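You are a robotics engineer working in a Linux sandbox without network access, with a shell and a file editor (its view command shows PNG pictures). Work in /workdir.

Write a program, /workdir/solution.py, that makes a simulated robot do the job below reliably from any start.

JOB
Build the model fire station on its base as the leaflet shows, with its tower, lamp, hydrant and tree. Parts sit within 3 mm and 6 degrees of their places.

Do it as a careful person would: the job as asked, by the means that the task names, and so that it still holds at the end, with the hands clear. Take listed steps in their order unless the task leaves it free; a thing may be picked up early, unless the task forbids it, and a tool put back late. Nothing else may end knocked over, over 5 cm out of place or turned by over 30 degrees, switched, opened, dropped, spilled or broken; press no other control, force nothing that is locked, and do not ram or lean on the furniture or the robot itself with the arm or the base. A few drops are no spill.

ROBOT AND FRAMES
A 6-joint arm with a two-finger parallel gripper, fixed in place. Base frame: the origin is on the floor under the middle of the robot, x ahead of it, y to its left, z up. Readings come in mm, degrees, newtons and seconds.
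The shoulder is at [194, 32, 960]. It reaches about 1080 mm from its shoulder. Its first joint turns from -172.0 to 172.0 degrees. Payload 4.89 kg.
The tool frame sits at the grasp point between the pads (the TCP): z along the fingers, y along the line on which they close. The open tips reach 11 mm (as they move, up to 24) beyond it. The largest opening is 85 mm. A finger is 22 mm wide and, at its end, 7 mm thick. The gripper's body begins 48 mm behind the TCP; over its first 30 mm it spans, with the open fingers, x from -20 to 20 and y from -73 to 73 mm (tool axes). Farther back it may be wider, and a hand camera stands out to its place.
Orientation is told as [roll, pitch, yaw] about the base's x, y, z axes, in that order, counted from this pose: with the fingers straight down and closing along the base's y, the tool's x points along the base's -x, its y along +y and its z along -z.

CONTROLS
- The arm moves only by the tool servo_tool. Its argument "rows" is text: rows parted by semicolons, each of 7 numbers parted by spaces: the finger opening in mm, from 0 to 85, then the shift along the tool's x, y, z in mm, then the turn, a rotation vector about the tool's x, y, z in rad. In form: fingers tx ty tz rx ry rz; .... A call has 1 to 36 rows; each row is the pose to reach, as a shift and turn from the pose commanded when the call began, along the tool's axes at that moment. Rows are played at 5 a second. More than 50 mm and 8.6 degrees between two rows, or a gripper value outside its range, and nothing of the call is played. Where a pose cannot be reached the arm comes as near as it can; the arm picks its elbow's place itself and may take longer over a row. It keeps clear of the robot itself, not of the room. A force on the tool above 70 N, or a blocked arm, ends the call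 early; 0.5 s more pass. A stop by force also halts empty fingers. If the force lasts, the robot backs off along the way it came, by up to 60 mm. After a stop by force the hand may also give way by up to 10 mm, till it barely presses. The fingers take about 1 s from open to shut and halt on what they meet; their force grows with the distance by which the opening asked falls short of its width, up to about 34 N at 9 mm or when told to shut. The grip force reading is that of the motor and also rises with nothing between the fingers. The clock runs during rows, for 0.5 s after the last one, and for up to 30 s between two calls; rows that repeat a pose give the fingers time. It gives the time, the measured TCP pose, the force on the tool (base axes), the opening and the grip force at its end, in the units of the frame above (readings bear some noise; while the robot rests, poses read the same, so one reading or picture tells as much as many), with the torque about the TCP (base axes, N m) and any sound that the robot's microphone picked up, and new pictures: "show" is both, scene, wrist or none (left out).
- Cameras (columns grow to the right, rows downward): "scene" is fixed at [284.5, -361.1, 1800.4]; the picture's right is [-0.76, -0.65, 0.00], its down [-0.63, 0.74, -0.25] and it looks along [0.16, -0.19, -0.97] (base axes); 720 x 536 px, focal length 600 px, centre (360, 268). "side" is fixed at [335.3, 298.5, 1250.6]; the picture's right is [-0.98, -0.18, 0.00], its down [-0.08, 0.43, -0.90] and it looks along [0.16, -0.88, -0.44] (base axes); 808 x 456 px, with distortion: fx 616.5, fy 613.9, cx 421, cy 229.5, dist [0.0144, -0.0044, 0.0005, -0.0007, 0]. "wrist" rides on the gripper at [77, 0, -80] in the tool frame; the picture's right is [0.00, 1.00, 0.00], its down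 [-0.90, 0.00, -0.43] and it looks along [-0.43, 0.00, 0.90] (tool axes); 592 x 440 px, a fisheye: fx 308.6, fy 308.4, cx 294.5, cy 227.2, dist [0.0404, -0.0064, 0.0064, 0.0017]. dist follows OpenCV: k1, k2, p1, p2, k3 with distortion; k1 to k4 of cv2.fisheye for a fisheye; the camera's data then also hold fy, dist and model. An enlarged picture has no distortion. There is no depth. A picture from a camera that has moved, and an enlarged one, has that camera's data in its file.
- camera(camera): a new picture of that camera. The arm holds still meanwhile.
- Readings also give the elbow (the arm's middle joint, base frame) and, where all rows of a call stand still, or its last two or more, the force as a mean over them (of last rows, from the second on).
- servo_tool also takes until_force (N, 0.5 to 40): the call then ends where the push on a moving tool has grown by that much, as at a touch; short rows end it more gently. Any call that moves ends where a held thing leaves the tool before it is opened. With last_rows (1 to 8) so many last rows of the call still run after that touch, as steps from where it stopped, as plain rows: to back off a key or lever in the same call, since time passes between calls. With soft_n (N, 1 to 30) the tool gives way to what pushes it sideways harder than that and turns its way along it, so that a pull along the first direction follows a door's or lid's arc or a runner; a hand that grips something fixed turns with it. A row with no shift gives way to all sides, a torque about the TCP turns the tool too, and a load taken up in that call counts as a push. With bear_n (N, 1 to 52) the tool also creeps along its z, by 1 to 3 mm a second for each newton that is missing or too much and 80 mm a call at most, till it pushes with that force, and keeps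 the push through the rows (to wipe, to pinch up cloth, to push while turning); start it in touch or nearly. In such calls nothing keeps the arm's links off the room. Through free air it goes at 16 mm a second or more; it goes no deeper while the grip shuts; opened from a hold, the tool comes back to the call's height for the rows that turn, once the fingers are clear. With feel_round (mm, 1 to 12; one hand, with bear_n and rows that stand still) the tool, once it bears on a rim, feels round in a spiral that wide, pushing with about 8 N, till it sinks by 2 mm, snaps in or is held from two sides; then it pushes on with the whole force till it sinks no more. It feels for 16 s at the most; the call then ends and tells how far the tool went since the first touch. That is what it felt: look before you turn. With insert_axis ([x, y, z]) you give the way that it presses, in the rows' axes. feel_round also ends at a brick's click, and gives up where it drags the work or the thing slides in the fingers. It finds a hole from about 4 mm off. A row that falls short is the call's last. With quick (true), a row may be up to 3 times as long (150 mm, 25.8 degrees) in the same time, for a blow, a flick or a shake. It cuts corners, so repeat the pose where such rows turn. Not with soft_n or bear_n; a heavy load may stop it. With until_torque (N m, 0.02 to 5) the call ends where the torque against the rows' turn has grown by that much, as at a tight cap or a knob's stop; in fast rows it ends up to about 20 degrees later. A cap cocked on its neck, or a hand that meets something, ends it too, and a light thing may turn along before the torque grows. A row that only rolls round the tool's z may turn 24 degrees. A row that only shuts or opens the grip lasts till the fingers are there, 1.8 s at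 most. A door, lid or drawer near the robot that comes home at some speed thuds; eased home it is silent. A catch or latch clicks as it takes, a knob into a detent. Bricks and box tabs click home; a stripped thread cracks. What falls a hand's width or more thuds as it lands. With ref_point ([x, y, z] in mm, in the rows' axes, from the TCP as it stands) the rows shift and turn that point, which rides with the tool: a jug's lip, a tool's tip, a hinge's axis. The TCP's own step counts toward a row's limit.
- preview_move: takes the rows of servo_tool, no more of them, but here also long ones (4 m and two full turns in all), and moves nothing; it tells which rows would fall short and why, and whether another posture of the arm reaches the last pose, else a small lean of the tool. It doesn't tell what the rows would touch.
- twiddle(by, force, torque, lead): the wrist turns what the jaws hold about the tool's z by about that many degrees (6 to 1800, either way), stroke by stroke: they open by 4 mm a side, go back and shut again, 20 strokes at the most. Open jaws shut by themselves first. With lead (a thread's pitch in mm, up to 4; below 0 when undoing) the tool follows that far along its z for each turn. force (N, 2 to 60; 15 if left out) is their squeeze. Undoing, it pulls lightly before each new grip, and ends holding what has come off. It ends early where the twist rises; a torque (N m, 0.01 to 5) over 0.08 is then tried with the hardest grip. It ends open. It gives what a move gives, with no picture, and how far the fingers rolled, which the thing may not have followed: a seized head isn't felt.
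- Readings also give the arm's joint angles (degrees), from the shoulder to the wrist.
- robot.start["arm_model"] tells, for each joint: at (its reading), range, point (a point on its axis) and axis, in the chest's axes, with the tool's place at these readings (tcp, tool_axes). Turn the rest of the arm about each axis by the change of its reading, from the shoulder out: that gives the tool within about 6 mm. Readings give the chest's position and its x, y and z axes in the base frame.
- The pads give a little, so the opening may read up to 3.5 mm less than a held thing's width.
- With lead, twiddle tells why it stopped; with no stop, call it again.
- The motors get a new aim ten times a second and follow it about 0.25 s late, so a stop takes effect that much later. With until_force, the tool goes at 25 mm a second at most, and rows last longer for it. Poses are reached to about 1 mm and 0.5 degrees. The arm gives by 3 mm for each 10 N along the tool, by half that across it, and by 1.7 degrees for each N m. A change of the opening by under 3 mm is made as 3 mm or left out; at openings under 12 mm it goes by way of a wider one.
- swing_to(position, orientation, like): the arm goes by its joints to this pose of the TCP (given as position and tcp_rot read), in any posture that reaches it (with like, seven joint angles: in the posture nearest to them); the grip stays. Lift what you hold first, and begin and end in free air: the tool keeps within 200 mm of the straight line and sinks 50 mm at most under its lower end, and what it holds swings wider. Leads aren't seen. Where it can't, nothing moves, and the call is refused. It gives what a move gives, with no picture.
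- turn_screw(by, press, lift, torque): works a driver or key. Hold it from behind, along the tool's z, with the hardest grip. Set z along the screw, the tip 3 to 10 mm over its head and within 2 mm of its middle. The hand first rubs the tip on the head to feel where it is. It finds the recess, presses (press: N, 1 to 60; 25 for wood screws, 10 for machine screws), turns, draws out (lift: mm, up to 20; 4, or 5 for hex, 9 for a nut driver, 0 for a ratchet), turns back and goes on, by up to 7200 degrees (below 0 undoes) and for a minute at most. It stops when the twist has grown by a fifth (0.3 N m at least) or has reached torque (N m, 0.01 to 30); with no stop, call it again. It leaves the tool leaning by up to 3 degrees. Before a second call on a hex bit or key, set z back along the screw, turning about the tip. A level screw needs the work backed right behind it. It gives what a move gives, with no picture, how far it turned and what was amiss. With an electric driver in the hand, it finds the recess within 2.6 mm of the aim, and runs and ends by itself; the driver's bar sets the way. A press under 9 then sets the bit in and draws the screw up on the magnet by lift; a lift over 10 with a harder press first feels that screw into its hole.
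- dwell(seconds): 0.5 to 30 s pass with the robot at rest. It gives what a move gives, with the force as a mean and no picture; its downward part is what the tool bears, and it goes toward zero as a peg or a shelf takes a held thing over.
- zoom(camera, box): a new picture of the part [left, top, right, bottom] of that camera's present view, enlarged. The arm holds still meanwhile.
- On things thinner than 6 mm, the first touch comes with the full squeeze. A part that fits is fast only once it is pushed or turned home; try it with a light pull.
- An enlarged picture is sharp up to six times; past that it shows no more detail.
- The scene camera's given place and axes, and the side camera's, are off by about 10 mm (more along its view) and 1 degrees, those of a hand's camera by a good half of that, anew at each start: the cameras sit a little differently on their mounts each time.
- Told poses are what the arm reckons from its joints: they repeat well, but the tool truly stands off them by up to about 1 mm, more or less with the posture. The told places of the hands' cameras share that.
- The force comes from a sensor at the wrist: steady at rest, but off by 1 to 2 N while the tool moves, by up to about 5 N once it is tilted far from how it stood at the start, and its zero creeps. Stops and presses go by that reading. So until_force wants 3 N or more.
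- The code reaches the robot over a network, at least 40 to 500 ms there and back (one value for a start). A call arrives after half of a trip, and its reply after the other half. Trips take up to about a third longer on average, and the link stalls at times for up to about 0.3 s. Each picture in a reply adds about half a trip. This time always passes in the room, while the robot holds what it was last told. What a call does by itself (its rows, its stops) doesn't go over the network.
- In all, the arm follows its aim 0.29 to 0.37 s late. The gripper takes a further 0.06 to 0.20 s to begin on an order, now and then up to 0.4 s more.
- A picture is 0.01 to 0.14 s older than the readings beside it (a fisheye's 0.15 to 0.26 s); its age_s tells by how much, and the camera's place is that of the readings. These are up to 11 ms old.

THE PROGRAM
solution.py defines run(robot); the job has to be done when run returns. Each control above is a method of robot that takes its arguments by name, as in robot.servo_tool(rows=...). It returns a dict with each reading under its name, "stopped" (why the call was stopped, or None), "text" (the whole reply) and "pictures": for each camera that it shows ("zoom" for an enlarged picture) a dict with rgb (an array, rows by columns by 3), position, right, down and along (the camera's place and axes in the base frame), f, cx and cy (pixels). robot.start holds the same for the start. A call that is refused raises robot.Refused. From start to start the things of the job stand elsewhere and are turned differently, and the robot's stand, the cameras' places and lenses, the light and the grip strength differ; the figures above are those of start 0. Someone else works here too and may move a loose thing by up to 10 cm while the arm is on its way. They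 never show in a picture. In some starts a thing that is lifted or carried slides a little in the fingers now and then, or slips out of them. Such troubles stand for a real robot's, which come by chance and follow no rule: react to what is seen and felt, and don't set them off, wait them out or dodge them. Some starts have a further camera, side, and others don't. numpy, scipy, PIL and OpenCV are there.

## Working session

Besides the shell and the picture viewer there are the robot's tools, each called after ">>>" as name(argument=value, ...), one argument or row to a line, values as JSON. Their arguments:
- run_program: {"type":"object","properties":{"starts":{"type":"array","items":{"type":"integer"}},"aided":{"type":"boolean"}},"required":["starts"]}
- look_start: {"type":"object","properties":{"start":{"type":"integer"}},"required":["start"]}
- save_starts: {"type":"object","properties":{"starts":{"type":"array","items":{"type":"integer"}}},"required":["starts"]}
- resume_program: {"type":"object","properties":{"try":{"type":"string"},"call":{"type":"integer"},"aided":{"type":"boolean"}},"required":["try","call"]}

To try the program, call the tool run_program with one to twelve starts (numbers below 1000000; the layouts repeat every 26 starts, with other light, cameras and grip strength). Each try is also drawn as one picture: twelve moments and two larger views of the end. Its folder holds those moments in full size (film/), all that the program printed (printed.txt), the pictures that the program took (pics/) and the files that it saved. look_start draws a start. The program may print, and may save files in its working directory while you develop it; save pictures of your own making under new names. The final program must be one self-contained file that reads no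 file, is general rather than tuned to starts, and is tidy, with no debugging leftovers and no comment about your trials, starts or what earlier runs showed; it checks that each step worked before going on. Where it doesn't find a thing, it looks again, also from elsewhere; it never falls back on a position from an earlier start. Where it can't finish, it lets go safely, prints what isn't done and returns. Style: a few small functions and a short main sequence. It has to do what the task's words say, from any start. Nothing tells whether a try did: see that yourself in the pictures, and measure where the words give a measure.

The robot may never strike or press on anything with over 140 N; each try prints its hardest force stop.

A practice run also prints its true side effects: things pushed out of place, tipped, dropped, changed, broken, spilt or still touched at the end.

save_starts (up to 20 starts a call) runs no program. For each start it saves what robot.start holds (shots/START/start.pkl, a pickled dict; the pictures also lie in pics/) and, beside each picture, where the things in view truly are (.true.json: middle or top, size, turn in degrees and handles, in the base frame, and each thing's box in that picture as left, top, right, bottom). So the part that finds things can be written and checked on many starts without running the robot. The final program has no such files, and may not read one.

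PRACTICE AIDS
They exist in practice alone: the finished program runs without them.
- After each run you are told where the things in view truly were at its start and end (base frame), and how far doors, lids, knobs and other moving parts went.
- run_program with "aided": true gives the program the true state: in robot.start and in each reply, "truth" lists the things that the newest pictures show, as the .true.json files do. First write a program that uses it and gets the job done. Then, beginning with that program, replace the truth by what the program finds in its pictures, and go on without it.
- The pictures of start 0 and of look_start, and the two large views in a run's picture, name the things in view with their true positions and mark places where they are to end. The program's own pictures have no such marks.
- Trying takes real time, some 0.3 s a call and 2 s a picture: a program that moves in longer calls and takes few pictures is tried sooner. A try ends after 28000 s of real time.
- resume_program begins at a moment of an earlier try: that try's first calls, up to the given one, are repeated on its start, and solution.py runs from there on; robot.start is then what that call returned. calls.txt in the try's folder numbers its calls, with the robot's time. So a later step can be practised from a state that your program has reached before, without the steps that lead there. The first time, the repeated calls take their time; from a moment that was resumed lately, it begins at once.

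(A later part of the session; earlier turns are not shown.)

View /workdir/dev/v.png

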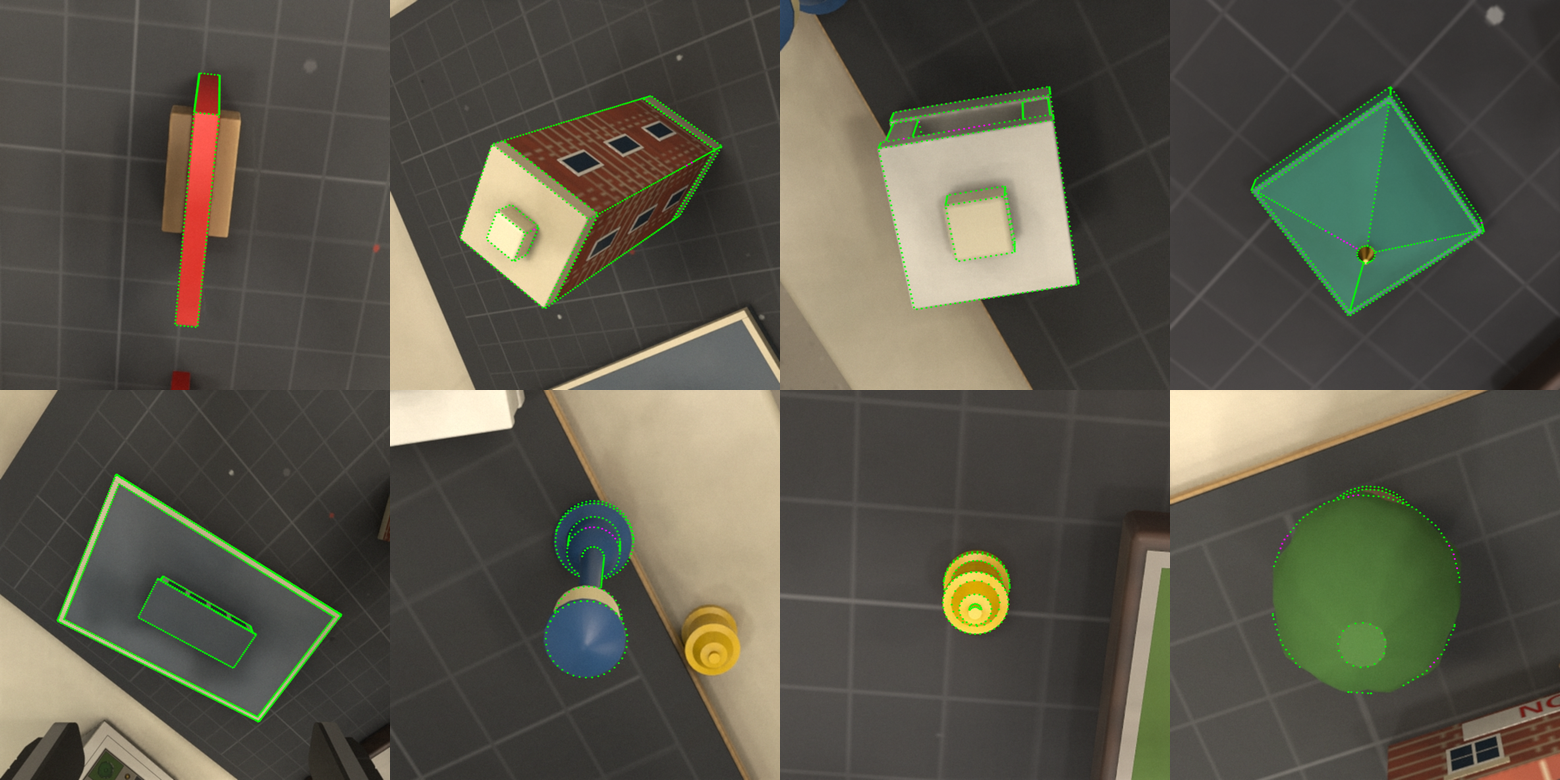

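```bash
cd /workdir; ls; ls src dev; wc -l src/*.py dev/*.py; cat mk.sh
```

```text
__pycache__
dev
mk.sh
pics
runs
shots
solution.py
src
start0
dev:
an4.py
an5.py
ba.py
col.pkl
col.py
core.py
gb.pkl
geo.py
geo2.py
geo_base.py
geo_parts.py
geo_roof.py
he1.npy
he1b.npy
hooks.py
lib0.py
m0.png
m1.png
main_aided.py
mont.py
rect.py
t1.py
t2.py
t3.py
t4.py
t5.py
tab.py
util.py
v.png
v2.png

src:
a_geom.py
b_kit.py
c_arm.py
d_vision.py
f_bench.py
g_work.py
y_main.py
  154 src/a_geom.py
  104 src/b_kit.py
  133 src/c_arm.py
  219 src/d_vision.py
  116 src/f_bench.py
  132 src/g_work.py
   22 src/y_main.py
   19 dev/an4.py
   20 dev/an5.py
   31 dev/ba.py
   29 dev/col.py
   31 dev/core.py
   82 dev/geo.py
   27 dev/geo2.py
   50 dev/geo_base.py
   44 dev/geo_parts.py
   18 dev/geo_roof.py
   43 dev/hooks.py
   37 dev/lib0.py
   19 dev/main_aided.py
   11 dev/mont.py
   27 dev/rect.py
   15 dev/t1.py
   14 dev/t2.py
   25 dev/t3.py
   18 dev/t4.py
    8 dev/t5.py
   19 dev/tab.py
   15 dev/util.py
 1482 total
#!/bin/bash
cd /workdir
if [ "$1" = final ]; then cat src/[a-z]_*.py | grep -v '# DEV$' > solution.py; else cat src/[a-z]_*.py dev/hooks.py > solution.py; fi
python3 -m py_compile solution.py && wc -l solution.py
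```

```bash
cd /workdir; cat src/a_geom.py src/b_kit.py
```

```text
"""Builds the model fire station: each part is found by fitting its shape to pictures,
picked, measured again in the fingers, lined up over its place and eased home."""
import functools
import itertools

import cv2
import numpy as np
from scipy.spatial import ConvexHull, cKDTree
from scipy.spatial.transform import Rotation


class Trouble(Exception):
    """A step did not work out."""


# ---------------------------------------------------------------- poses (4 x 4, mm, degrees)

def pose(xyz=(0, 0, 0), roll=0, pitch=0, yaw=0):
    T = np.eye(4)
    T[:3, :3] = Rotation.from_euler("xyz", [roll, pitch, yaw], degrees=True).as_matrix()
    T[:3, 3] = xyz
    return T


def twist(x):
    """The pose for a shift and a rotation vector."""
    T = np.eye(4)
    T[:3, :3], T[:3, 3] = cv2.Rodrigues(np.array(x[3:6], float))[0], x[:3]
    return T


def untwist(T):
    return np.r_[T[:3, 3], Rotation.from_matrix(T[:3, :3]).as_rotvec()]


def apply(T, points):
    return np.asarray(points) @ T[:3, :3].T + T[:3, 3]


def moved(T, shift):
    T = T.copy()
    T[:3, 3] += shift
    return T


def unit(v):
    return v / (np.linalg.norm(v, axis=-1, keepdims=True) + 1e-12)


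def wrap(angle, period=360):
    return (angle + period / 2) % period - period / 2


def heading(T):
    return np.degrees(np.arctan2(T[1, 0], T[0, 0]))


def lean(T):
    return np.degrees(np.arccos(np.clip(T[2, 2], -1, 1)))


inv, norm = np.linalg.inv, np.linalg.norm
UP = np.array([0., 0., 1.])


# ---------------------------------------------------------------- shapes

def block(colour, size, heights, at=(0, 0), taper=1):
    """A box (or a tapering one) as a list of one convex solid."""
    return [(colour, np.array([[at[0] + i * k * size[0] / 2, at[1] + j * k * size[1] / 2, z]
                               for z, k in zip(heights, (1, taper)) for i in (-1, 1) for j in (-1, 1)]))]


def turned(colour, *profiles, at=(0, 0)):
    """One convex solid of revolution for each profile (radius, height, radius, height, ...)."""
    angles = np.arange(20) * np.pi / 10
    return [(colour, np.array([[at[0] + r * np.cos(a), at[1] + r * np.sin(a), z]
                               for r, z in np.reshape(profile, (-1, 2)) for a in angles]))
            for profile in profiles]


class Shape:
    """A union of convex solids, with points along its edges and over its skin."""

    def __init__(self, solids, spacing=1.5):
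        hulls = [ConvexHull(corners) for _, corners in solids]
        planes = [np.unique(h.equations.round(6), axis=0) for h in hulls]
        self.solids, self.planes = solids, np.vstack(planes)
        self.first = np.cumsum([0] + [len(p) for p in planes[:-1]])
        self.owner = np.repeat(np.arange(len(hulls)), [len(p) for p in planes])
        self.colours = np.array([colour for colour, _ in solids])
        self.corners = np.vstack([corners for _, corners in solids])
        self.low, self.high = self.corners.min(0), self.corners.max(0)
        self.middle = (self.low + self.high) / 2
        self.radius = norm(self.corners - self.middle, axis=1).max()
        self.edges = np.array([row for h in hulls for row in self.edge_points(h, spacing)]).transpose(1, 0, 2)
        skins = [self.skin_points(h, 2 * spacing) for h in hulls]
        skin, colours = np.vstack(skins), np.repeat(self.colours, [len(s) for s in skins])
        outside = self.distance(skin[:, :3] + .05 * skin[:, 3:]) > 0
        self.skin, self.normals, self.skin_colours = skin[outside, :3], skin[outside, 3:], colours[outside]

    @staticmethod
    def edge_points(hull, spacing):
        """Rows of (point, direction, normal of one face, normal of the other)."""
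        normals = hull.equations[:, :3]
        for face, side in np.argwhere(hull.neighbors > np.arange(len(normals))[:, None]):
            other = hull.neighbors[face, side]
            a, b = hull.points[np.delete(hull.simplices[face], side)]
            if normals[face] @ normals[other] < .9999 and norm(b - a) > .22:
                count = max(1, round(norm(b - a) / spacing))
                for k in range(count):
                    yield a + (b - a) * (k + .5) / count, unit(b - a), normals[face], normals[other]

    @staticmethod
    def skin_points(hull, spacing):
        """Rows of (point, normal), spread evenly over the faces."""
        a, b, c = hull.points[hull.simplices].transpose(1, 0, 2)
        area = np.cumsum(norm(np.cross(b - a, c - a), axis=1)) / 2 / spacing ** 2
        k = np.arange(area[-1])
        face, u, v = np.searchsorted(area, k), np.sqrt(k * .7549 % 1)[:, None], (k * .5698 % 1)[:, None]
        return np.c_[a[face] * (1 - u) + u * (b[face] * v + c[face] * (1 - v)), hull.equations[face, :3]]

    def samples(self, count):
        """Some points of the skin, with their normals and colours."""
        some = np.random.default_rng(0).permutation(len(self.skin))[:count]
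        return self.skin[some], self.normals[some], self.skin_colours[some]

    def distance(self, points):
        """About how far each point is from the shape; below 0 inside."""
        return np.maximum.reduceat(self.planes[:, :3] @ points.T + self.planes[:, 3:], self.first).min(0)

    def cast(self, eye, rays):
        """How far each ray from the eye runs before it meets the shape, and the plane it meets."""
        slope = rays @ self.planes[:, :3].T + 1e-12
        reach = -(self.planes[:, :3] @ eye + self.planes[:, 3]) / slope
        enter = np.maximum.reduceat(np.where(slope < 0, reach, 0), self.first, axis=1)
        leave = np.minimum.reduceat(np.where(slope > 0, reach, 1e6), self.first, axis=1)
        depth = np.where((0 < enter) & (enter < leave), enter, 1e6)
        met = (reach == depth.min(1)[:, None]) & (self.owner == depth.argmin(1)[:, None])
        return depth.min(1), met.argmax(1)

    def outline(self, eye):
        """The edge points that show from the eye, their directions, and the colours left and right."""
        point, along, one, two = self.edges
        facing = [((eye - point) * n).sum(1) > 0 for n in (one, two)]
        keep = (facing[0] != facing[1]) | (facing[0] & ((one * two).sum(1) < .8))
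        point, along = point[keep], along[keep]
        aside = .12 * unit(np.cross(point - eye, along))
        (d1, p1), (d2, p2) = (self.cast(eye, unit(point + s * aside - eye)) for s in (-1, 1))
        c1, c2 = (np.where(d < 1e5, self.colours[self.owner[p]], "") for d, p in ((d1, p1), (d2, p2)))
        differs = (c1 != c2) | (abs(d1 - d2) > 3) | ((self.planes[p1, :3] * self.planes[p2, :3]).sum(1) < .8)
        keep = differs & (abs(np.minimum(d1, d2) - norm(point - eye, axis=1)) < 2.5)
        keep &= ~np.isin(np.where(d1 < d2, c1, c2), ("dull", "table"))
        return point[keep], along[keep], *(np.where(c == "dull", "", c)[keep] for c in (c1, c2))


# ---------------------------------------------------------------- the kit

DECK, POST = 19.4, 84                                  # top of the base's plate, and of the posts above it
LEFT, RIGHT, FRONT, BACK = -105.1, 35.1, -15, 62.2   # lines of the posts on the base
TOWER, TREE, HYDRANT, LAMP = (92.05, 42), (96, -44), (44, -62), (-112, -60)   # the pegs
MIDDLE, BAYS = (LEFT + RIGHT) / 2, ((3 * LEFT + RIGHT) / 4, (LEFT + 3 * RIGHT) / 4)
BOARD = (880, 340, 8)
ROUND = 15                                             # the period that stands for "any turn"


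class Thing:
    """period: the turn after which it looks the same. grips: (height, reach of the tips past it, width, turn).
    It belongs at the pose seat on the thing on, and goes depth mm onto its peg or into its slots."""

    def __init__(self, name, solids, spacing=1., period=360, grips=(), on=None, seat=None, depth=0):
        self.name, self.shape, self.period, self.grips = name, Shape(solids, spacing), period, grips
        self.on, self.seat, self.depth = on, seat, depth
        self.pose, self.built = None, False

    def corners(self):
        return apply(self.pose, self.shape.corners)

    def middle(self):
        return apply(self.pose, self.shape.middle)

    def turns(self):
        return [pose(yaw=yaw) for yaw in range(0, 360, self.period)]


def make_board():
    solids = block("dark", BOARD[:2], (-BOARD[2], 0)) + block("table", np.add(BOARD[:2], 70), (-9, -BOARD[2]))
    return Thing("board", solids, 4., 180)


def post(x, y, height, slots):
    solids = block("cream", (13.1, 13.1), (DECK, DECK + height), (x, y))
    for (dx, dy), side in itertools.product(slots, (-5, 5)):
        solids += block("cream", (4.9, 3.1) if dx else (3.1, 4.9), (DECK, DECK + height),
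                        (x + 9 * dx + side * dy, y + 9 * dy + side * dx))
    return solids


def make_base():
    solids = block("dull", (256, 164), (0, DECK - .3)) + block("paving", (250.4, 158.4), (DECK - .3, DECK))
    solids += block("lawn", (56.1, 64.1), (DECK - .2, DECK + .1), (94.1, -44.1))
    for x in BAYS:
        solids += block("road", (52, 55.1), (DECK - .2, DECK + .1), (x, -50.5))
        solids += block("yellow", (1.9, 46.2), (DECK, DECK + .2), (x, -51))
    for (x, dx), (y, dy) in itertools.product(((LEFT, 1), (RIGHT, -1)), ((FRONT, 1), (BACK, -1))):
        solids += post(x, y, POST, [(dx, 0), (0, dy)])
    solids += post(MIDDLE, FRONT, 52, [(1, 0), (-1, 0)]) + block("cream", (13.6, 13.6), (DECK, DECK + 9.1), TOWER)
    for at, z, radius, shank, tip, height in (
            ((LEFT, FRONT), DECK + POST, 2.8, 2.9, 1.3, 5.8), ((RIGHT, BACK), DECK + POST, 2.8, 2.9, 1.3, 5.8),
            (TREE, DECK, 4.05, 5.6, 2.5, 8), (HYDRANT, DECK, 2.1, 3.5, 1, 6), (LAMP, DECK, 3.1, 5, 1.5, 8.2)):
        solids += turned("cream", (radius, z, radius, z + shank, tip, z + height), at=at)
    return Thing("base", solids, 2.)


def make_walls(base):
    side = (FRONT + BACK) / 2
    return [Thing(name, block(colour, (length, 5.9), (0, height)), 1.5, 180, [(height - bite, bite, 6, 0)],
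                  base, pose((x, y, DECK + z), yaw=yaw), POST - z)
            for name, colour, length, height, bite, x, y, z, yaw in (
                ("long wall", "brick", 126.4, 83.8, 10, MIDDLE, BACK, 0, 0),
                ("left wall", "brick", 63.2, 83.8, 10, LEFT, side, 0, 90),
                ("right wall", "brick", 63.2, 83.8, 10, RIGHT, side, 0, 90),
                ("left door", "red", 56.1, 51.8, 8, BAYS[0], FRONT, 0, 0),
                ("right door", "red", 56.1, 51.8, 8, BAYS[1], FRONT, 0, 0),
                ("name wall", "brick", 126.4, 31.8, 8, MIDDLE, FRONT, 52, 0))]


def make_tops(base):
    solids = block("slate", (162, 98.6), (0, 7.8)) + block("slate", (68, 25.7), (7.8, 23.8))
    solids += block("slate", (70, 27.7), (23.8, 24.7))
    for side in (-1, 1):
        solids += block("cream", (163.9, 3.46), (4.15, 7.85), (0, side * 48.6))
        solids += block("cream", (3.46, 100.66), (4.15, 7.85), (side * 80.22, 0))
    roof = Thing("roof", solids, 2., 180, [(18, 7, 28, 0), (18, 7, 70, 90)],
                 base, pose((MIDDLE, (FRONT + BACK) / 2, DECK + POST)), 6)
    solids = block("cream", (38.3, 38.3), (0, 7.6)) + block("brick", (38.3, 38.3), (7.6, 98.8))
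    solids += block("cream", (38.3, 38.3), (98.8, 103.8)) + block("cream", (11.4, 11.4), (103.8, 110.8))
    tower = Thing("tower", solids, 1.5, 90, [(90, 10, 38, 0)], base, pose((*TOWER, DECK)), 9.2)
    solids = block("white", (34.3, 34.3), (0, 8.2)) + block("white", (34.3, 34.3), (25.9, 30.4))
    solids += block("cream", (11.6, 11.6), (30.4, 37.2))
    for at in itertools.product((-13.9, 13.9), repeat=2):
        solids += block("white", (5.4, 5.4), (8.2, 25.9), at)
    belfry = Thing("belfry", solids, 1., 90, [(17, 13, 34, 0)], tower, pose((0, 0, 103.8)), 7)
    solids = block("teal", (40.3, 40.3), (0, 8.2)) + block("teal", (38.2, 38.2), (8.2, 34.3), taper=.04)
    solids += turned("dull", (.8, 34.3, 2, 35.8, .4, 40))
    return [roof, tower, belfry, Thing("spire", solids, 1., 90, [(6.2, 4.2, 40, 0)], belfry, pose((0, 0, 30.4)), 7)]


def make_street(base):
    tree = turned("brown", (11.2, 0, 11.2, 2), (6.7, 2, 6.7, 11, 3.5, 16), (3.5, 16, 3.5, 24))
    tree += turned("green", (8, 23, 15.4, 28, 18.3, 38, 17, 50, 12.6, 60, 7.8, 66, 4.1, 69.4))
    hydrant = turned("yellow", (6.6, 0, 6.6, 1.5), (5.1, 1.5, 5.1, 10.4), (6.3, 10.4, 6.3, 11.7),
                     (4.6, 11.7, 3.1, 15.2), (1.2, 15.2, 1.2, 17.2))
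    lamp = turned("blue", (8.65, 0, 8.65, 2.7), (5.8, 2.7, 5.8, 11.5, 2.3, 14.7), (2.3, 14.7, 1.8, 49.7),
                  (7.1, 63.3, 7.1, 64.3, .5, 68.8)) + turned("cream", (2.3, 49.7, 6.1, 53.1, 6.1, 63.3))
    return [Thing("tree", tree, 1., ROUND, [(42, 13, 35, 0)], base, pose((*TREE, DECK)), 8),
            Thing("hydrant", hydrant, .7, ROUND, [(8, 5, 12, 0)], base, pose((*HYDRANT, DECK)), 6),
            Thing("lamp", lamp, .8, ROUND, [(58, 9, 13, 0)], base, pose((*LAMP, DECK)), 8.2)]
```

```bash
cd /workdir; cat src/c_arm.py src/d_vision.py
```

```text
# ---------------------------------------------------------------- the arm

DOWN = pose(pitch=180)   # the tool with its fingers straight down
OPEN, STRETCH = 85, 808  # the widest opening; the most that is asked of the arm from shoulder to wrist


def tips(opening):
    """How far the finger tips reach past the tool's point."""
    return np.sqrt(57.15 ** 2 - (opening / 2 - 5.5) ** 2) - 33.15


@functools.lru_cache(None)
def hand(opening):
    """The gripper and its camera, in the tool's axes."""
    tip = tips(opening)
    solids = block("dull", (40, 150), (-95, tip - 52)) + block("dull", (80, 80), (-150, -68))
    solids += block("dull", (25, 40), (-110, -60), (-47.5, 0)) + block("dull", (65, 32), (-115, -68), (72.5, 0))
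    for side, (wide, thick, heights) in itertools.product((-1, 1), (
            (22, 7.5, (tip - 8, tip)), (22, 14, (tip - 38, tip - 8)), (39, 36, (tip - 55, tip - 36)))):
        solids += block("dull", (wide, thick), heights, (0, side * (opening + thick) / 2))
    return Shape(solids, 20)


def camera_pose(picture):
    T = pose(picture["position"])
    T[:3, :3] = Rotation.from_matrix(np.c_[picture["right"], picture["down"], picture["along"]]).as_matrix()
    return T


class Arm:
    """Keeps the pose last asked for (aim) and the pose last read (tool)."""

    def __init__(self, robot):
        self.robot, self.lens, self.mounts = robot, robot.start["pictures"]["wrist"], []
        self.shoulder = np.add(robot.start["chest position"], robot.start["arm_model"]["point"][0])
        self.read(robot.start)
        self.aim, self.opening = self.tool, OPEN

    def read(self, reply):
        """The camera's place is told more finely than the tool's, so it is preferred."""
        self.tool, self.width = pose(reply["position"], *reply["tcp_rot"]) @ DOWN, reply["grip_width"]
        self.force = np.array(reply["ft_force"])
        if "wrist" in reply.get("pictures", {}):
            camera = camera_pose(reply["pictures"]["wrist"])
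            self.mounts.append(untwist(inv(self.tool) @ camera))
            self.mount = twist(np.median(self.mounts[:12], axis=0))
            self.tool = camera @ inv(self.mount)

    def joints(self, T):
        """Swing, how far out and up the wrist is from the shoulder, and the wrist's three angles."""
        x, y, _ = apply(T, (0, 0, -242)) - self.shoulder
        swing = np.degrees(np.arctan2(y, x) - np.arcsin(min(1, 134 / np.hypot(x, y))))
        local = inv(pose(self.shoulder, yaw=swing)) @ T @ DOWN
        pitch, roll, spin = Rotation.from_matrix(local[:3, :3]).as_euler("YXZ")
        out, _, up = apply(local, (0, 0, 242))
        return np.r_[swing, out - 100 * np.cos(pitch), up + 100 * np.sin(pitch), np.degrees([pitch, roll, spin])]

    def frames(self, q):
        """The two wrist frames and the tool for such joints."""
        first = pose(self.shoulder, yaw=q[0]) @ pose((q[1], 134, q[2]), pitch=q[3])
        second = first @ pose((100, 0, 0), roll=q[4])
        return first, second, second @ pose((0, 0, -242), yaw=q[5]) @ DOWN

    def reaches(self, T):
        swing, out, up, pitch, roll, spin = self.joints(T)
        return (-100 < swing < 60 and out > 130 and 190 < np.hypot(out, up) < STRETCH
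                and -70 < pitch < 48 and abs(roll) < 55 and abs(spin) < 170)

    def links(self, T):
        """Middles of balls, 60 mm in radius, that cover the wrist and the end of the forearm."""
        first, second, _ = self.frames(self.joints(T))
        return np.vstack([apply(first, [(-20, 0, 0), (40, 0, 0), (0, -60, 0), (0, -110, 0), (0, -150, 0)]),
                          apply(second, [(0, 0, 20), (0, 0, -40), (0, 0, -90)])])

    def raised(self, q, by):
        """The joints for a pose that much higher, drawn in where the arm is too short for it."""
        up = q[2] + max(by, 0)
        return np.r_[q[0], min(q[1], np.sqrt((STRETCH + 3) ** 2 - up ** 2)), up, q[3:]]

    def play(self, poses, **options):
        """Runs through the poses. False if the arm was stopped or fell short."""
        for first in range(0, len(poses), 36):
            batch = poses[first:first + 36]
            rows = [" ".join(f"{v:.5f}" for v in (self.opening, *untwist(inv(self.aim) @ T))) for T in batch]
            reply = self.robot.servo_tool(rows=";".join(rows), **options)
            self.read(reply)
            if reply["stopped"] or "out of reach" in reply["text"] or norm((self.tool - batch[-1])[:3, 3]) > 8:
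                self.aim = self.tool
                return False
            drift = untwist(inv(batch[-1]) @ self.tool) * ("until_force" not in options)
            self.aim = batch[-1] @ twist(drift / 4)
        return True

    def grip(self, opening):
        self.opening = min(opening, OPEN)
        self.play([self.aim] * 2)

    def slide(self, goal, step=20, **options):
        """A straight move, step mm a row."""
        way = untwist(inv(self.aim) @ goal)
        count = int(max(norm(way[:3]) / step, norm(way[3:]) / .1)) + 1
        return self.play([self.aim @ twist(way * min(1, k / count)) for k in range(1, count + 2)], **options)

    def travel(self, goal, ceiling, load=()):
        """Up, across with the hand and its load above the ceiling, and down to the goal."""
        body = np.vstack([hand(OPEN).corners, hand(0).corners, *load])

        def high(q):
            return self.raised(q, ceiling - apply(self.frames(q)[2], body)[:, 2].min())

        start, end = self.joints(self.aim), self.joints(goal)
        corners = [start, *map(high, np.linspace(start, end, 12)), end]
        fine = [self.frames(q)[2] for a, b in zip(corners, corners[1:]) for q in np.linspace(a, b, 40)]
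        rows = [self.aim]
        for k, (T, following) in enumerate(zip(fine, fine[1:])):
            step = untwist(inv(rows[-1]) @ following)
            if k in (39, len(fine) - 40):
                rows += [T, T]
            elif norm(step[:3]) > 42 or norm(step[3:]) > .14:
                rows.append(T)
        if not self.play(rows[1:] + [goal] * 2, show="wrist"):
            raise Trouble("the arm did not get where it was sent")

    def settle(self, goal, error, tries=10):
        """The arm lands a little off each time; lands anew until error(tool) is below 1."""
        for attempt in range(tries):
            away = apply(pose(yaw=self.joints(goal)[0]), (1, 1, 1))
            aside = moved(goal, 3 * away) @ twist(np.r_[0, 0, 0, .02 * away @ goal[:3, :3]])
            self.play([aside, aside, goal, goal], show="wrist")
            if error(self.tool) < 1 + attempt / tries:
                return


# ---------------------------------------------------------------- pictures

PALETTE = {   # log(red / green), log(blue / green) and log(brightness) with the board as grey, and their spreads
    "dark": (0, 0, 3.8, .04, .05, .4), "road": (.02, -.01, 4.46, .03, .04, .2),
    "slate": (-.07, .06, 4.5, .025, .035, .3), "paving": (.03, -.08, 4.9, .02, .03, .25),
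    "white": (.01, -.05, 5.05, .02, .03, .45), "table": (.04, -.115, 5.15, .03, .04, .25),
    "cream": (.05, -.16, 4.9, .03, .06, .45), "tan": (.2, -.35, 4.6, .06, .1, .4),
    "brown": (.23, -.25, 3.8, .05, .08, .3), "brick": (.44, -.22, 4.35, .16, .09, .4),
    "red": (1.05, -.17, 4.5, .25, .18, .5), "yellow": (.19, -1.1, 4.9, .07, .4, .45),
    "green": (-.4, -.63, 4.3, .08, .12, .35), "lawn": (-.23, -.55, 4.6, .06, .1, .25),
    "teal": (-.58, -.14, 4.55, .12, .06, .35), "blue": (-.35, .33, 4.4, .14, .1, .4)}


def likeness(rgb):
    """For each colour of the palette, from 0 to 1, how well it explains the pixels beside the one that does best."""
    red, green, blue = np.moveaxis(np.log(rgb + 4), -1, 0)
    features = red - green, blue - green, np.maximum(np.maximum(red, green), blue)
    misfit = np.array([4 + sum(((f - c[k]) / c[k + 3]) ** 2 for k, f in enumerate(features))
                       for c in PALETTE.values()])
    return dict(zip(PALETTE, (misfit.min(0) / misfit) ** 2))


def suits(colours, likenesses):
    """The likeness of each row of pixels to the colour named for that row."""
    result = np.zeros_like(likenesses["dark"])
    for colour in set(colours) & set(PALETTE):
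        result[colours == colour] = likenesses[colour][colours == colour]
    return result


def in_sight(eye, points, screens):
    """Which points are not behind one of the screens (shape, pose)."""
    rays, depth = unit(points - eye), norm(points - eye, axis=1)
    seen = np.ones(len(points), bool)
    for shape, T in screens:
        near = seen & (norm(np.cross(apply(T, shape.middle) - eye, rays), axis=1) < shape.radius)
        if near.any():
            seen[near] = shape.cast(apply(inv(T), eye), rays[near] @ T[:3, :3])[0] > depth[near] - 1.5
    return seen


class View:
    """An undistorted picture, the camera's pose, and where the hand was."""

    def __init__(self, picture, arm, gain, correction=np.eye(4), scale=1):
        self.pose = camera_pose(picture) @ correction
        self.f, self.centre = picture["f"] * scale, np.array([picture["cx"], picture["cy"]]) - .5
        self.image = cv2.GaussianBlur(np.float32(picture["rgb"] * gain), (0, 0), .9)
        self.hand = hand(round(arm.width)), arm.tool

    @property
    def eye(self):
        return self.pose[:3, 3]

    def pixels(self, points):
        local = (points - self.eye) @ self.pose[:3, :3]
        return np.float32(local[..., :2] / np.maximum(local[..., 2:], 1) * self.f + self.centre)

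    def sample(self, points):
        return cv2.remap(self.image, self.pixels(points), None, cv2.INTER_LINEAR, borderMode=cv2.BORDER_REPLICATE)

    def shows(self, points, things):
        """Which points are in the picture and not behind the hand or one of the things."""
        pixels = self.pixels(points)
        seen = ((pixels > 3) & (pixels < np.subtract(self.image.shape[1::-1], 4))).all(1)
        seen[seen] = in_sight(self.eye, points[seen], [self.hand] + [(t.shape, t.pose) for t in things])
        return seen

    def skin(self, shape, T, others):
        """What the picture holds where the shape should show, the colours due there, and the share not hidden."""
        points, normals, colours = shape.samples(400)
        points = apply(T, points)
        front = (normals @ T[:3, :3].T * unit(self.eye - points)).sum(1) > .15
        front[front] = in_sight(self.eye, points[front], [(shape, T)])
        seen = front & self.shows(points, others)
        return self.sample(points[None])[0, seen], colours[seen], seen.sum() / max(1, front.sum())

    def evidence(self, colours, others):
        """For each colour a map that is above 0 where it shows, below where not, and 0 on known things."""
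        free = np.ones(self.image.shape[:2], np.float32)
        for shape, T in [self.hand] + [(t.shape, t.pose) for t in others]:
            for corners in (apply(T, corners) for _, corners in shape.solids):
                if ((corners - self.eye) @ self.pose[:3, 2]).min() > 1:
                    outline = cv2.convexHull(np.int32(self.pixels(corners)))
                    cv2.polylines(cv2.fillConvexPoly(free, outline, 0), [outline], True, 0, 4)
        likenesses = likeness(self.image)
        return {colour: (likenesses[colour] - .35) * free for colour in colours}


# ---------------------------------------------------------------- finding shapes in pictures

def anneal(merit, tries, steps, keep):
    """Breeds ever closer variants of the best tries; gives the best of all."""
    random = np.random.default_rng(0)
    for scale in (1, .7, .45, .25, .12, .06):
        best = tries[np.argsort(-merit(tries))[:keep]]
        tries = np.vstack([best, random.choice(best, 500) + random.normal(size=(500, len(steps))) * steps * scale])
    return tries[np.argmax(merit(tries))]


def search(shape, views, others, floor, allowed, roll=0, tilt=0):
    """By colours alone, the rough pose of a shape that rests on the floor, rolled that far, or None."""
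    points, normals, colours = shape.samples(160)
    rest, random = pose(roll=roll) @ pose(-shape.middle), np.random.default_rng(0)
    points, normals, height = apply(rest, points), normals @ rest[:3, :3].T, -apply(rest, shape.corners)[:, 2].min()
    names = sorted(set(colours) & set(PALETTE), key=lambda name: -np.sum(colours == name))
    maps, spots = [view.evidence(names, others) for view in views], []
    for view, evidence in zip(views, maps):
        pixels = (np.argwhere(evidence[names[0]] > .5)[:, ::-1] - view.centre) / view.f
        rays = np.c_[pixels, np.ones(len(pixels))] @ view.pose[:3, :3].T
        spots.append(view.eye + rays * (floor + height - view.eye[2]) / rays[:, 2:])
    spots = np.vstack(spots)[allowed(np.vstack(spots))]

    def turns(tries):
        return Rotation.from_euler("XYZ", tries[..., 3:], degrees=True).as_matrix()

    def merit(tries):
        turn, total = turns(tries).transpose(0, 2, 1), 0
        at, facing = points @ turn + tries[:, None, :3], normals @ turn
        for view, evidence in zip(views, maps):
            pixels, area = view.pixels(at), (facing @ unit(view.eye - tries[:, :3])[..., None])[..., 0].clip(0)
            for name in names:
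                found = cv2.remap(evidence[name], np.ascontiguousarray(pixels[:, colours == name]), None, 0)
                total += (found * area[:, colours == name]).sum(1)
        return total - 1e3 * (~allowed(tries[:, :3]) | (abs(tries[:, 2] - floor - height) > 6))

    if len(spots):
        tries = np.c_[random.choice(spots, 2500), np.zeros((2500, 2)), random.uniform(0, 360, 2500)]
        best = anneal(merit, tries, [shape.radius / 5, shape.radius / 5, 3, tilt, tilt, 12], 25)
        T = pose(best[:3])
        T[:3, :3] = turns(best)
        return T @ rest


def slopes(frame, points, across):
    """How far each point goes across its edge for a shift and a turn in the frame."""
    return np.c_[across @ frame[:3, :3], np.cross(points - frame[:3, 3], across) @ frame[:3, :3]]


class Edges:
    """For each point of a shape's outline, how much a line across it looks like that edge, step by step."""
    STEPS = np.arange(-14, 15)

    def __init__(self, shape, T, views, others, reach):
        rows = [self.scan(shape, T, view, others, reach) for view in views]
        self.points, self.across, self.step, self.by_camera, g, suited = map(np.concatenate, zip(*rows))
        peaks = (g >= np.roll(g, 1, 1)) & (g > np.roll(g, -1, 1)) & (g > 2) & (abs(self.STEPS) < 13)
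        self.contrast, self.strength = g, peaks * g / (g + 6) * (.15 + .85 * suited)

    def scan(self, shape, T, view, others, reach):
        points, along, left, right = shape.outline(apply(inv(T), view.eye))
        seen = view.shows(apply(T, points), others)
        points, along, left, right = apply(T, points[seen]), along[seen] @ T[:3, :3].T, left[seen], right[seen]
        across, pixel = unit(np.cross(points - view.eye, along)), norm(points - view.eye, axis=1) / view.f
        step = np.maximum(reach / 12, pixel / 2)
        lines = points[:, None] + (step[:, None] * self.STEPS)[..., None] * across[:, None]
        contrast = suited = np.ones(lines.shape[:2])
        if seen.any():
            rgb = sum(view.sample(lines + (k * pixel[:, None] * along)[:, None]) for k in (-1.5, 0, 1.5)) / 3
            contrast, likenesses = 2 * norm(np.gradient(rgb, axis=1), axis=2), likeness(rgb)
            for own, other, anchor in ((left, right, 4), (right, left, 0)):
                side = np.where((own == "")[:, None], 1 - .7 * suits(other, likenesses), suits(own, likenesses))
                suited = suited * cv2.filter2D(side, -1, (np.arange(5) != anchor)[None] / 4, anchor=(anchor, 0))
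        by_lens = -((points - view.eye) @ view.pose[:3, 2]) * (across @ view.pose[:3, 2])
        return points, across, step, np.c_[-slopes(view.pose, points, across), by_lens], contrast, suited

    def nearest(self, expected):
        """The offset of the edge that best suits each expected one, and its weight."""
        reach = np.maximum(.8, 3 * self.step)
        near = np.exp(-((self.step[:, None] * self.STEPS - expected[:, None]) / reach[:, None]) ** 2)
        rows, best = np.arange(len(near)), (self.strength * near).argmax(1)
        a, b, c = (self.contrast[rows, best + k] for k in (-1, 0, 1))
        offset = (self.STEPS[best] + np.clip((a - c) / (a - 2 * b + c - 1e-6), -1, 1) / 2) * self.step
        return offset, self.strength[rows, best] / (1 + (2 * (offset - expected) / reach) ** 2) ** 2

    def best_change(self, slope, doubt):
        """The change of pose, within about the doubt, that lays most of the outline on edges."""
        strength = cv2.GaussianBlur(self.strength, (7, 1), 1)
        rows = np.random.default_rng(0).permutation(len(strength))[:600]

        def merit(tries):
            bins = np.clip(np.rint(tries @ slope[rows].T / self.step[rows]).astype(int) + 14, 0, 28)
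            return strength[rows, bins].sum(1) * np.exp(-((tries / doubt) ** 2).sum(1) / 100)

        steps = np.minimum(doubt, 4 * np.median(self.step) / np.sqrt((slope ** 2).mean(0) + 1e-9))
        return anneal(merit, np.zeros((1, len(doubt))), steps, 8)


def spread(x, y, z, roll, pitch, yaw):
    return np.r_[x, y, z, np.radians([roll, pitch, yaw])] + 1e-6


def fit(shape, T, views, others, doubt, reach, pivot=np.eye(4), camera_doubt=(1e-7,) * 7):
    """The pose near T at which the shape's outline lies on the pictures' edges, and how well it does (0 to 1).
    doubt tells how far T may be off about the pivot; with camera_doubt (mount and lens), the views are corrected too."""
    frame, doubt, total, quality = T @ pivot, np.r_[doubt, camera_doubt], np.zeros(13), 0
    for reach in [reach / 2.2 ** k for k in range(5) if reach / 2.2 ** k > 1.5] + [1, 1]:
        edges = Edges(shape, T, views, others, reach)
        if len(edges.points) < 8:
            return T, 0
        slope = np.c_[slopes(frame, edges.points, edges.across), edges.by_camera]
        x = edges.best_change(slope, doubt) if reach > 1 else np.zeros(13)
        for _ in range(6):
            offset, weight = edges.nearest(slope @ x)
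            weighted = slope.T * weight / (.4 ** 2 + (2 * edges.step) ** 2)
            x = np.linalg.solve(weighted @ slope + np.diag(doubt ** -2), weighted @ offset - total / doubt ** 2)
        T, total, quality = frame @ twist(x[:6]) @ inv(frame) @ T, total + x, np.minimum(5 * weight, 1).mean()
        for view in views:
            view.pose, view.f = view.pose @ twist(x[6:12]), view.f * (1 + x[12])
    return T, quality


def colour_match(shape, T, views, others):
    """How well the shape's colours show at this pose (0 to 1), and how much of it is in the best of the views."""
    rgb, colours, shown = zip(*(view.skin(shape, T, others) for view in views))
    match = suits(np.concatenate(colours), likeness(np.concatenate(rgb)))
    return match.sum() / max(1, len(match)), max(shown)
```

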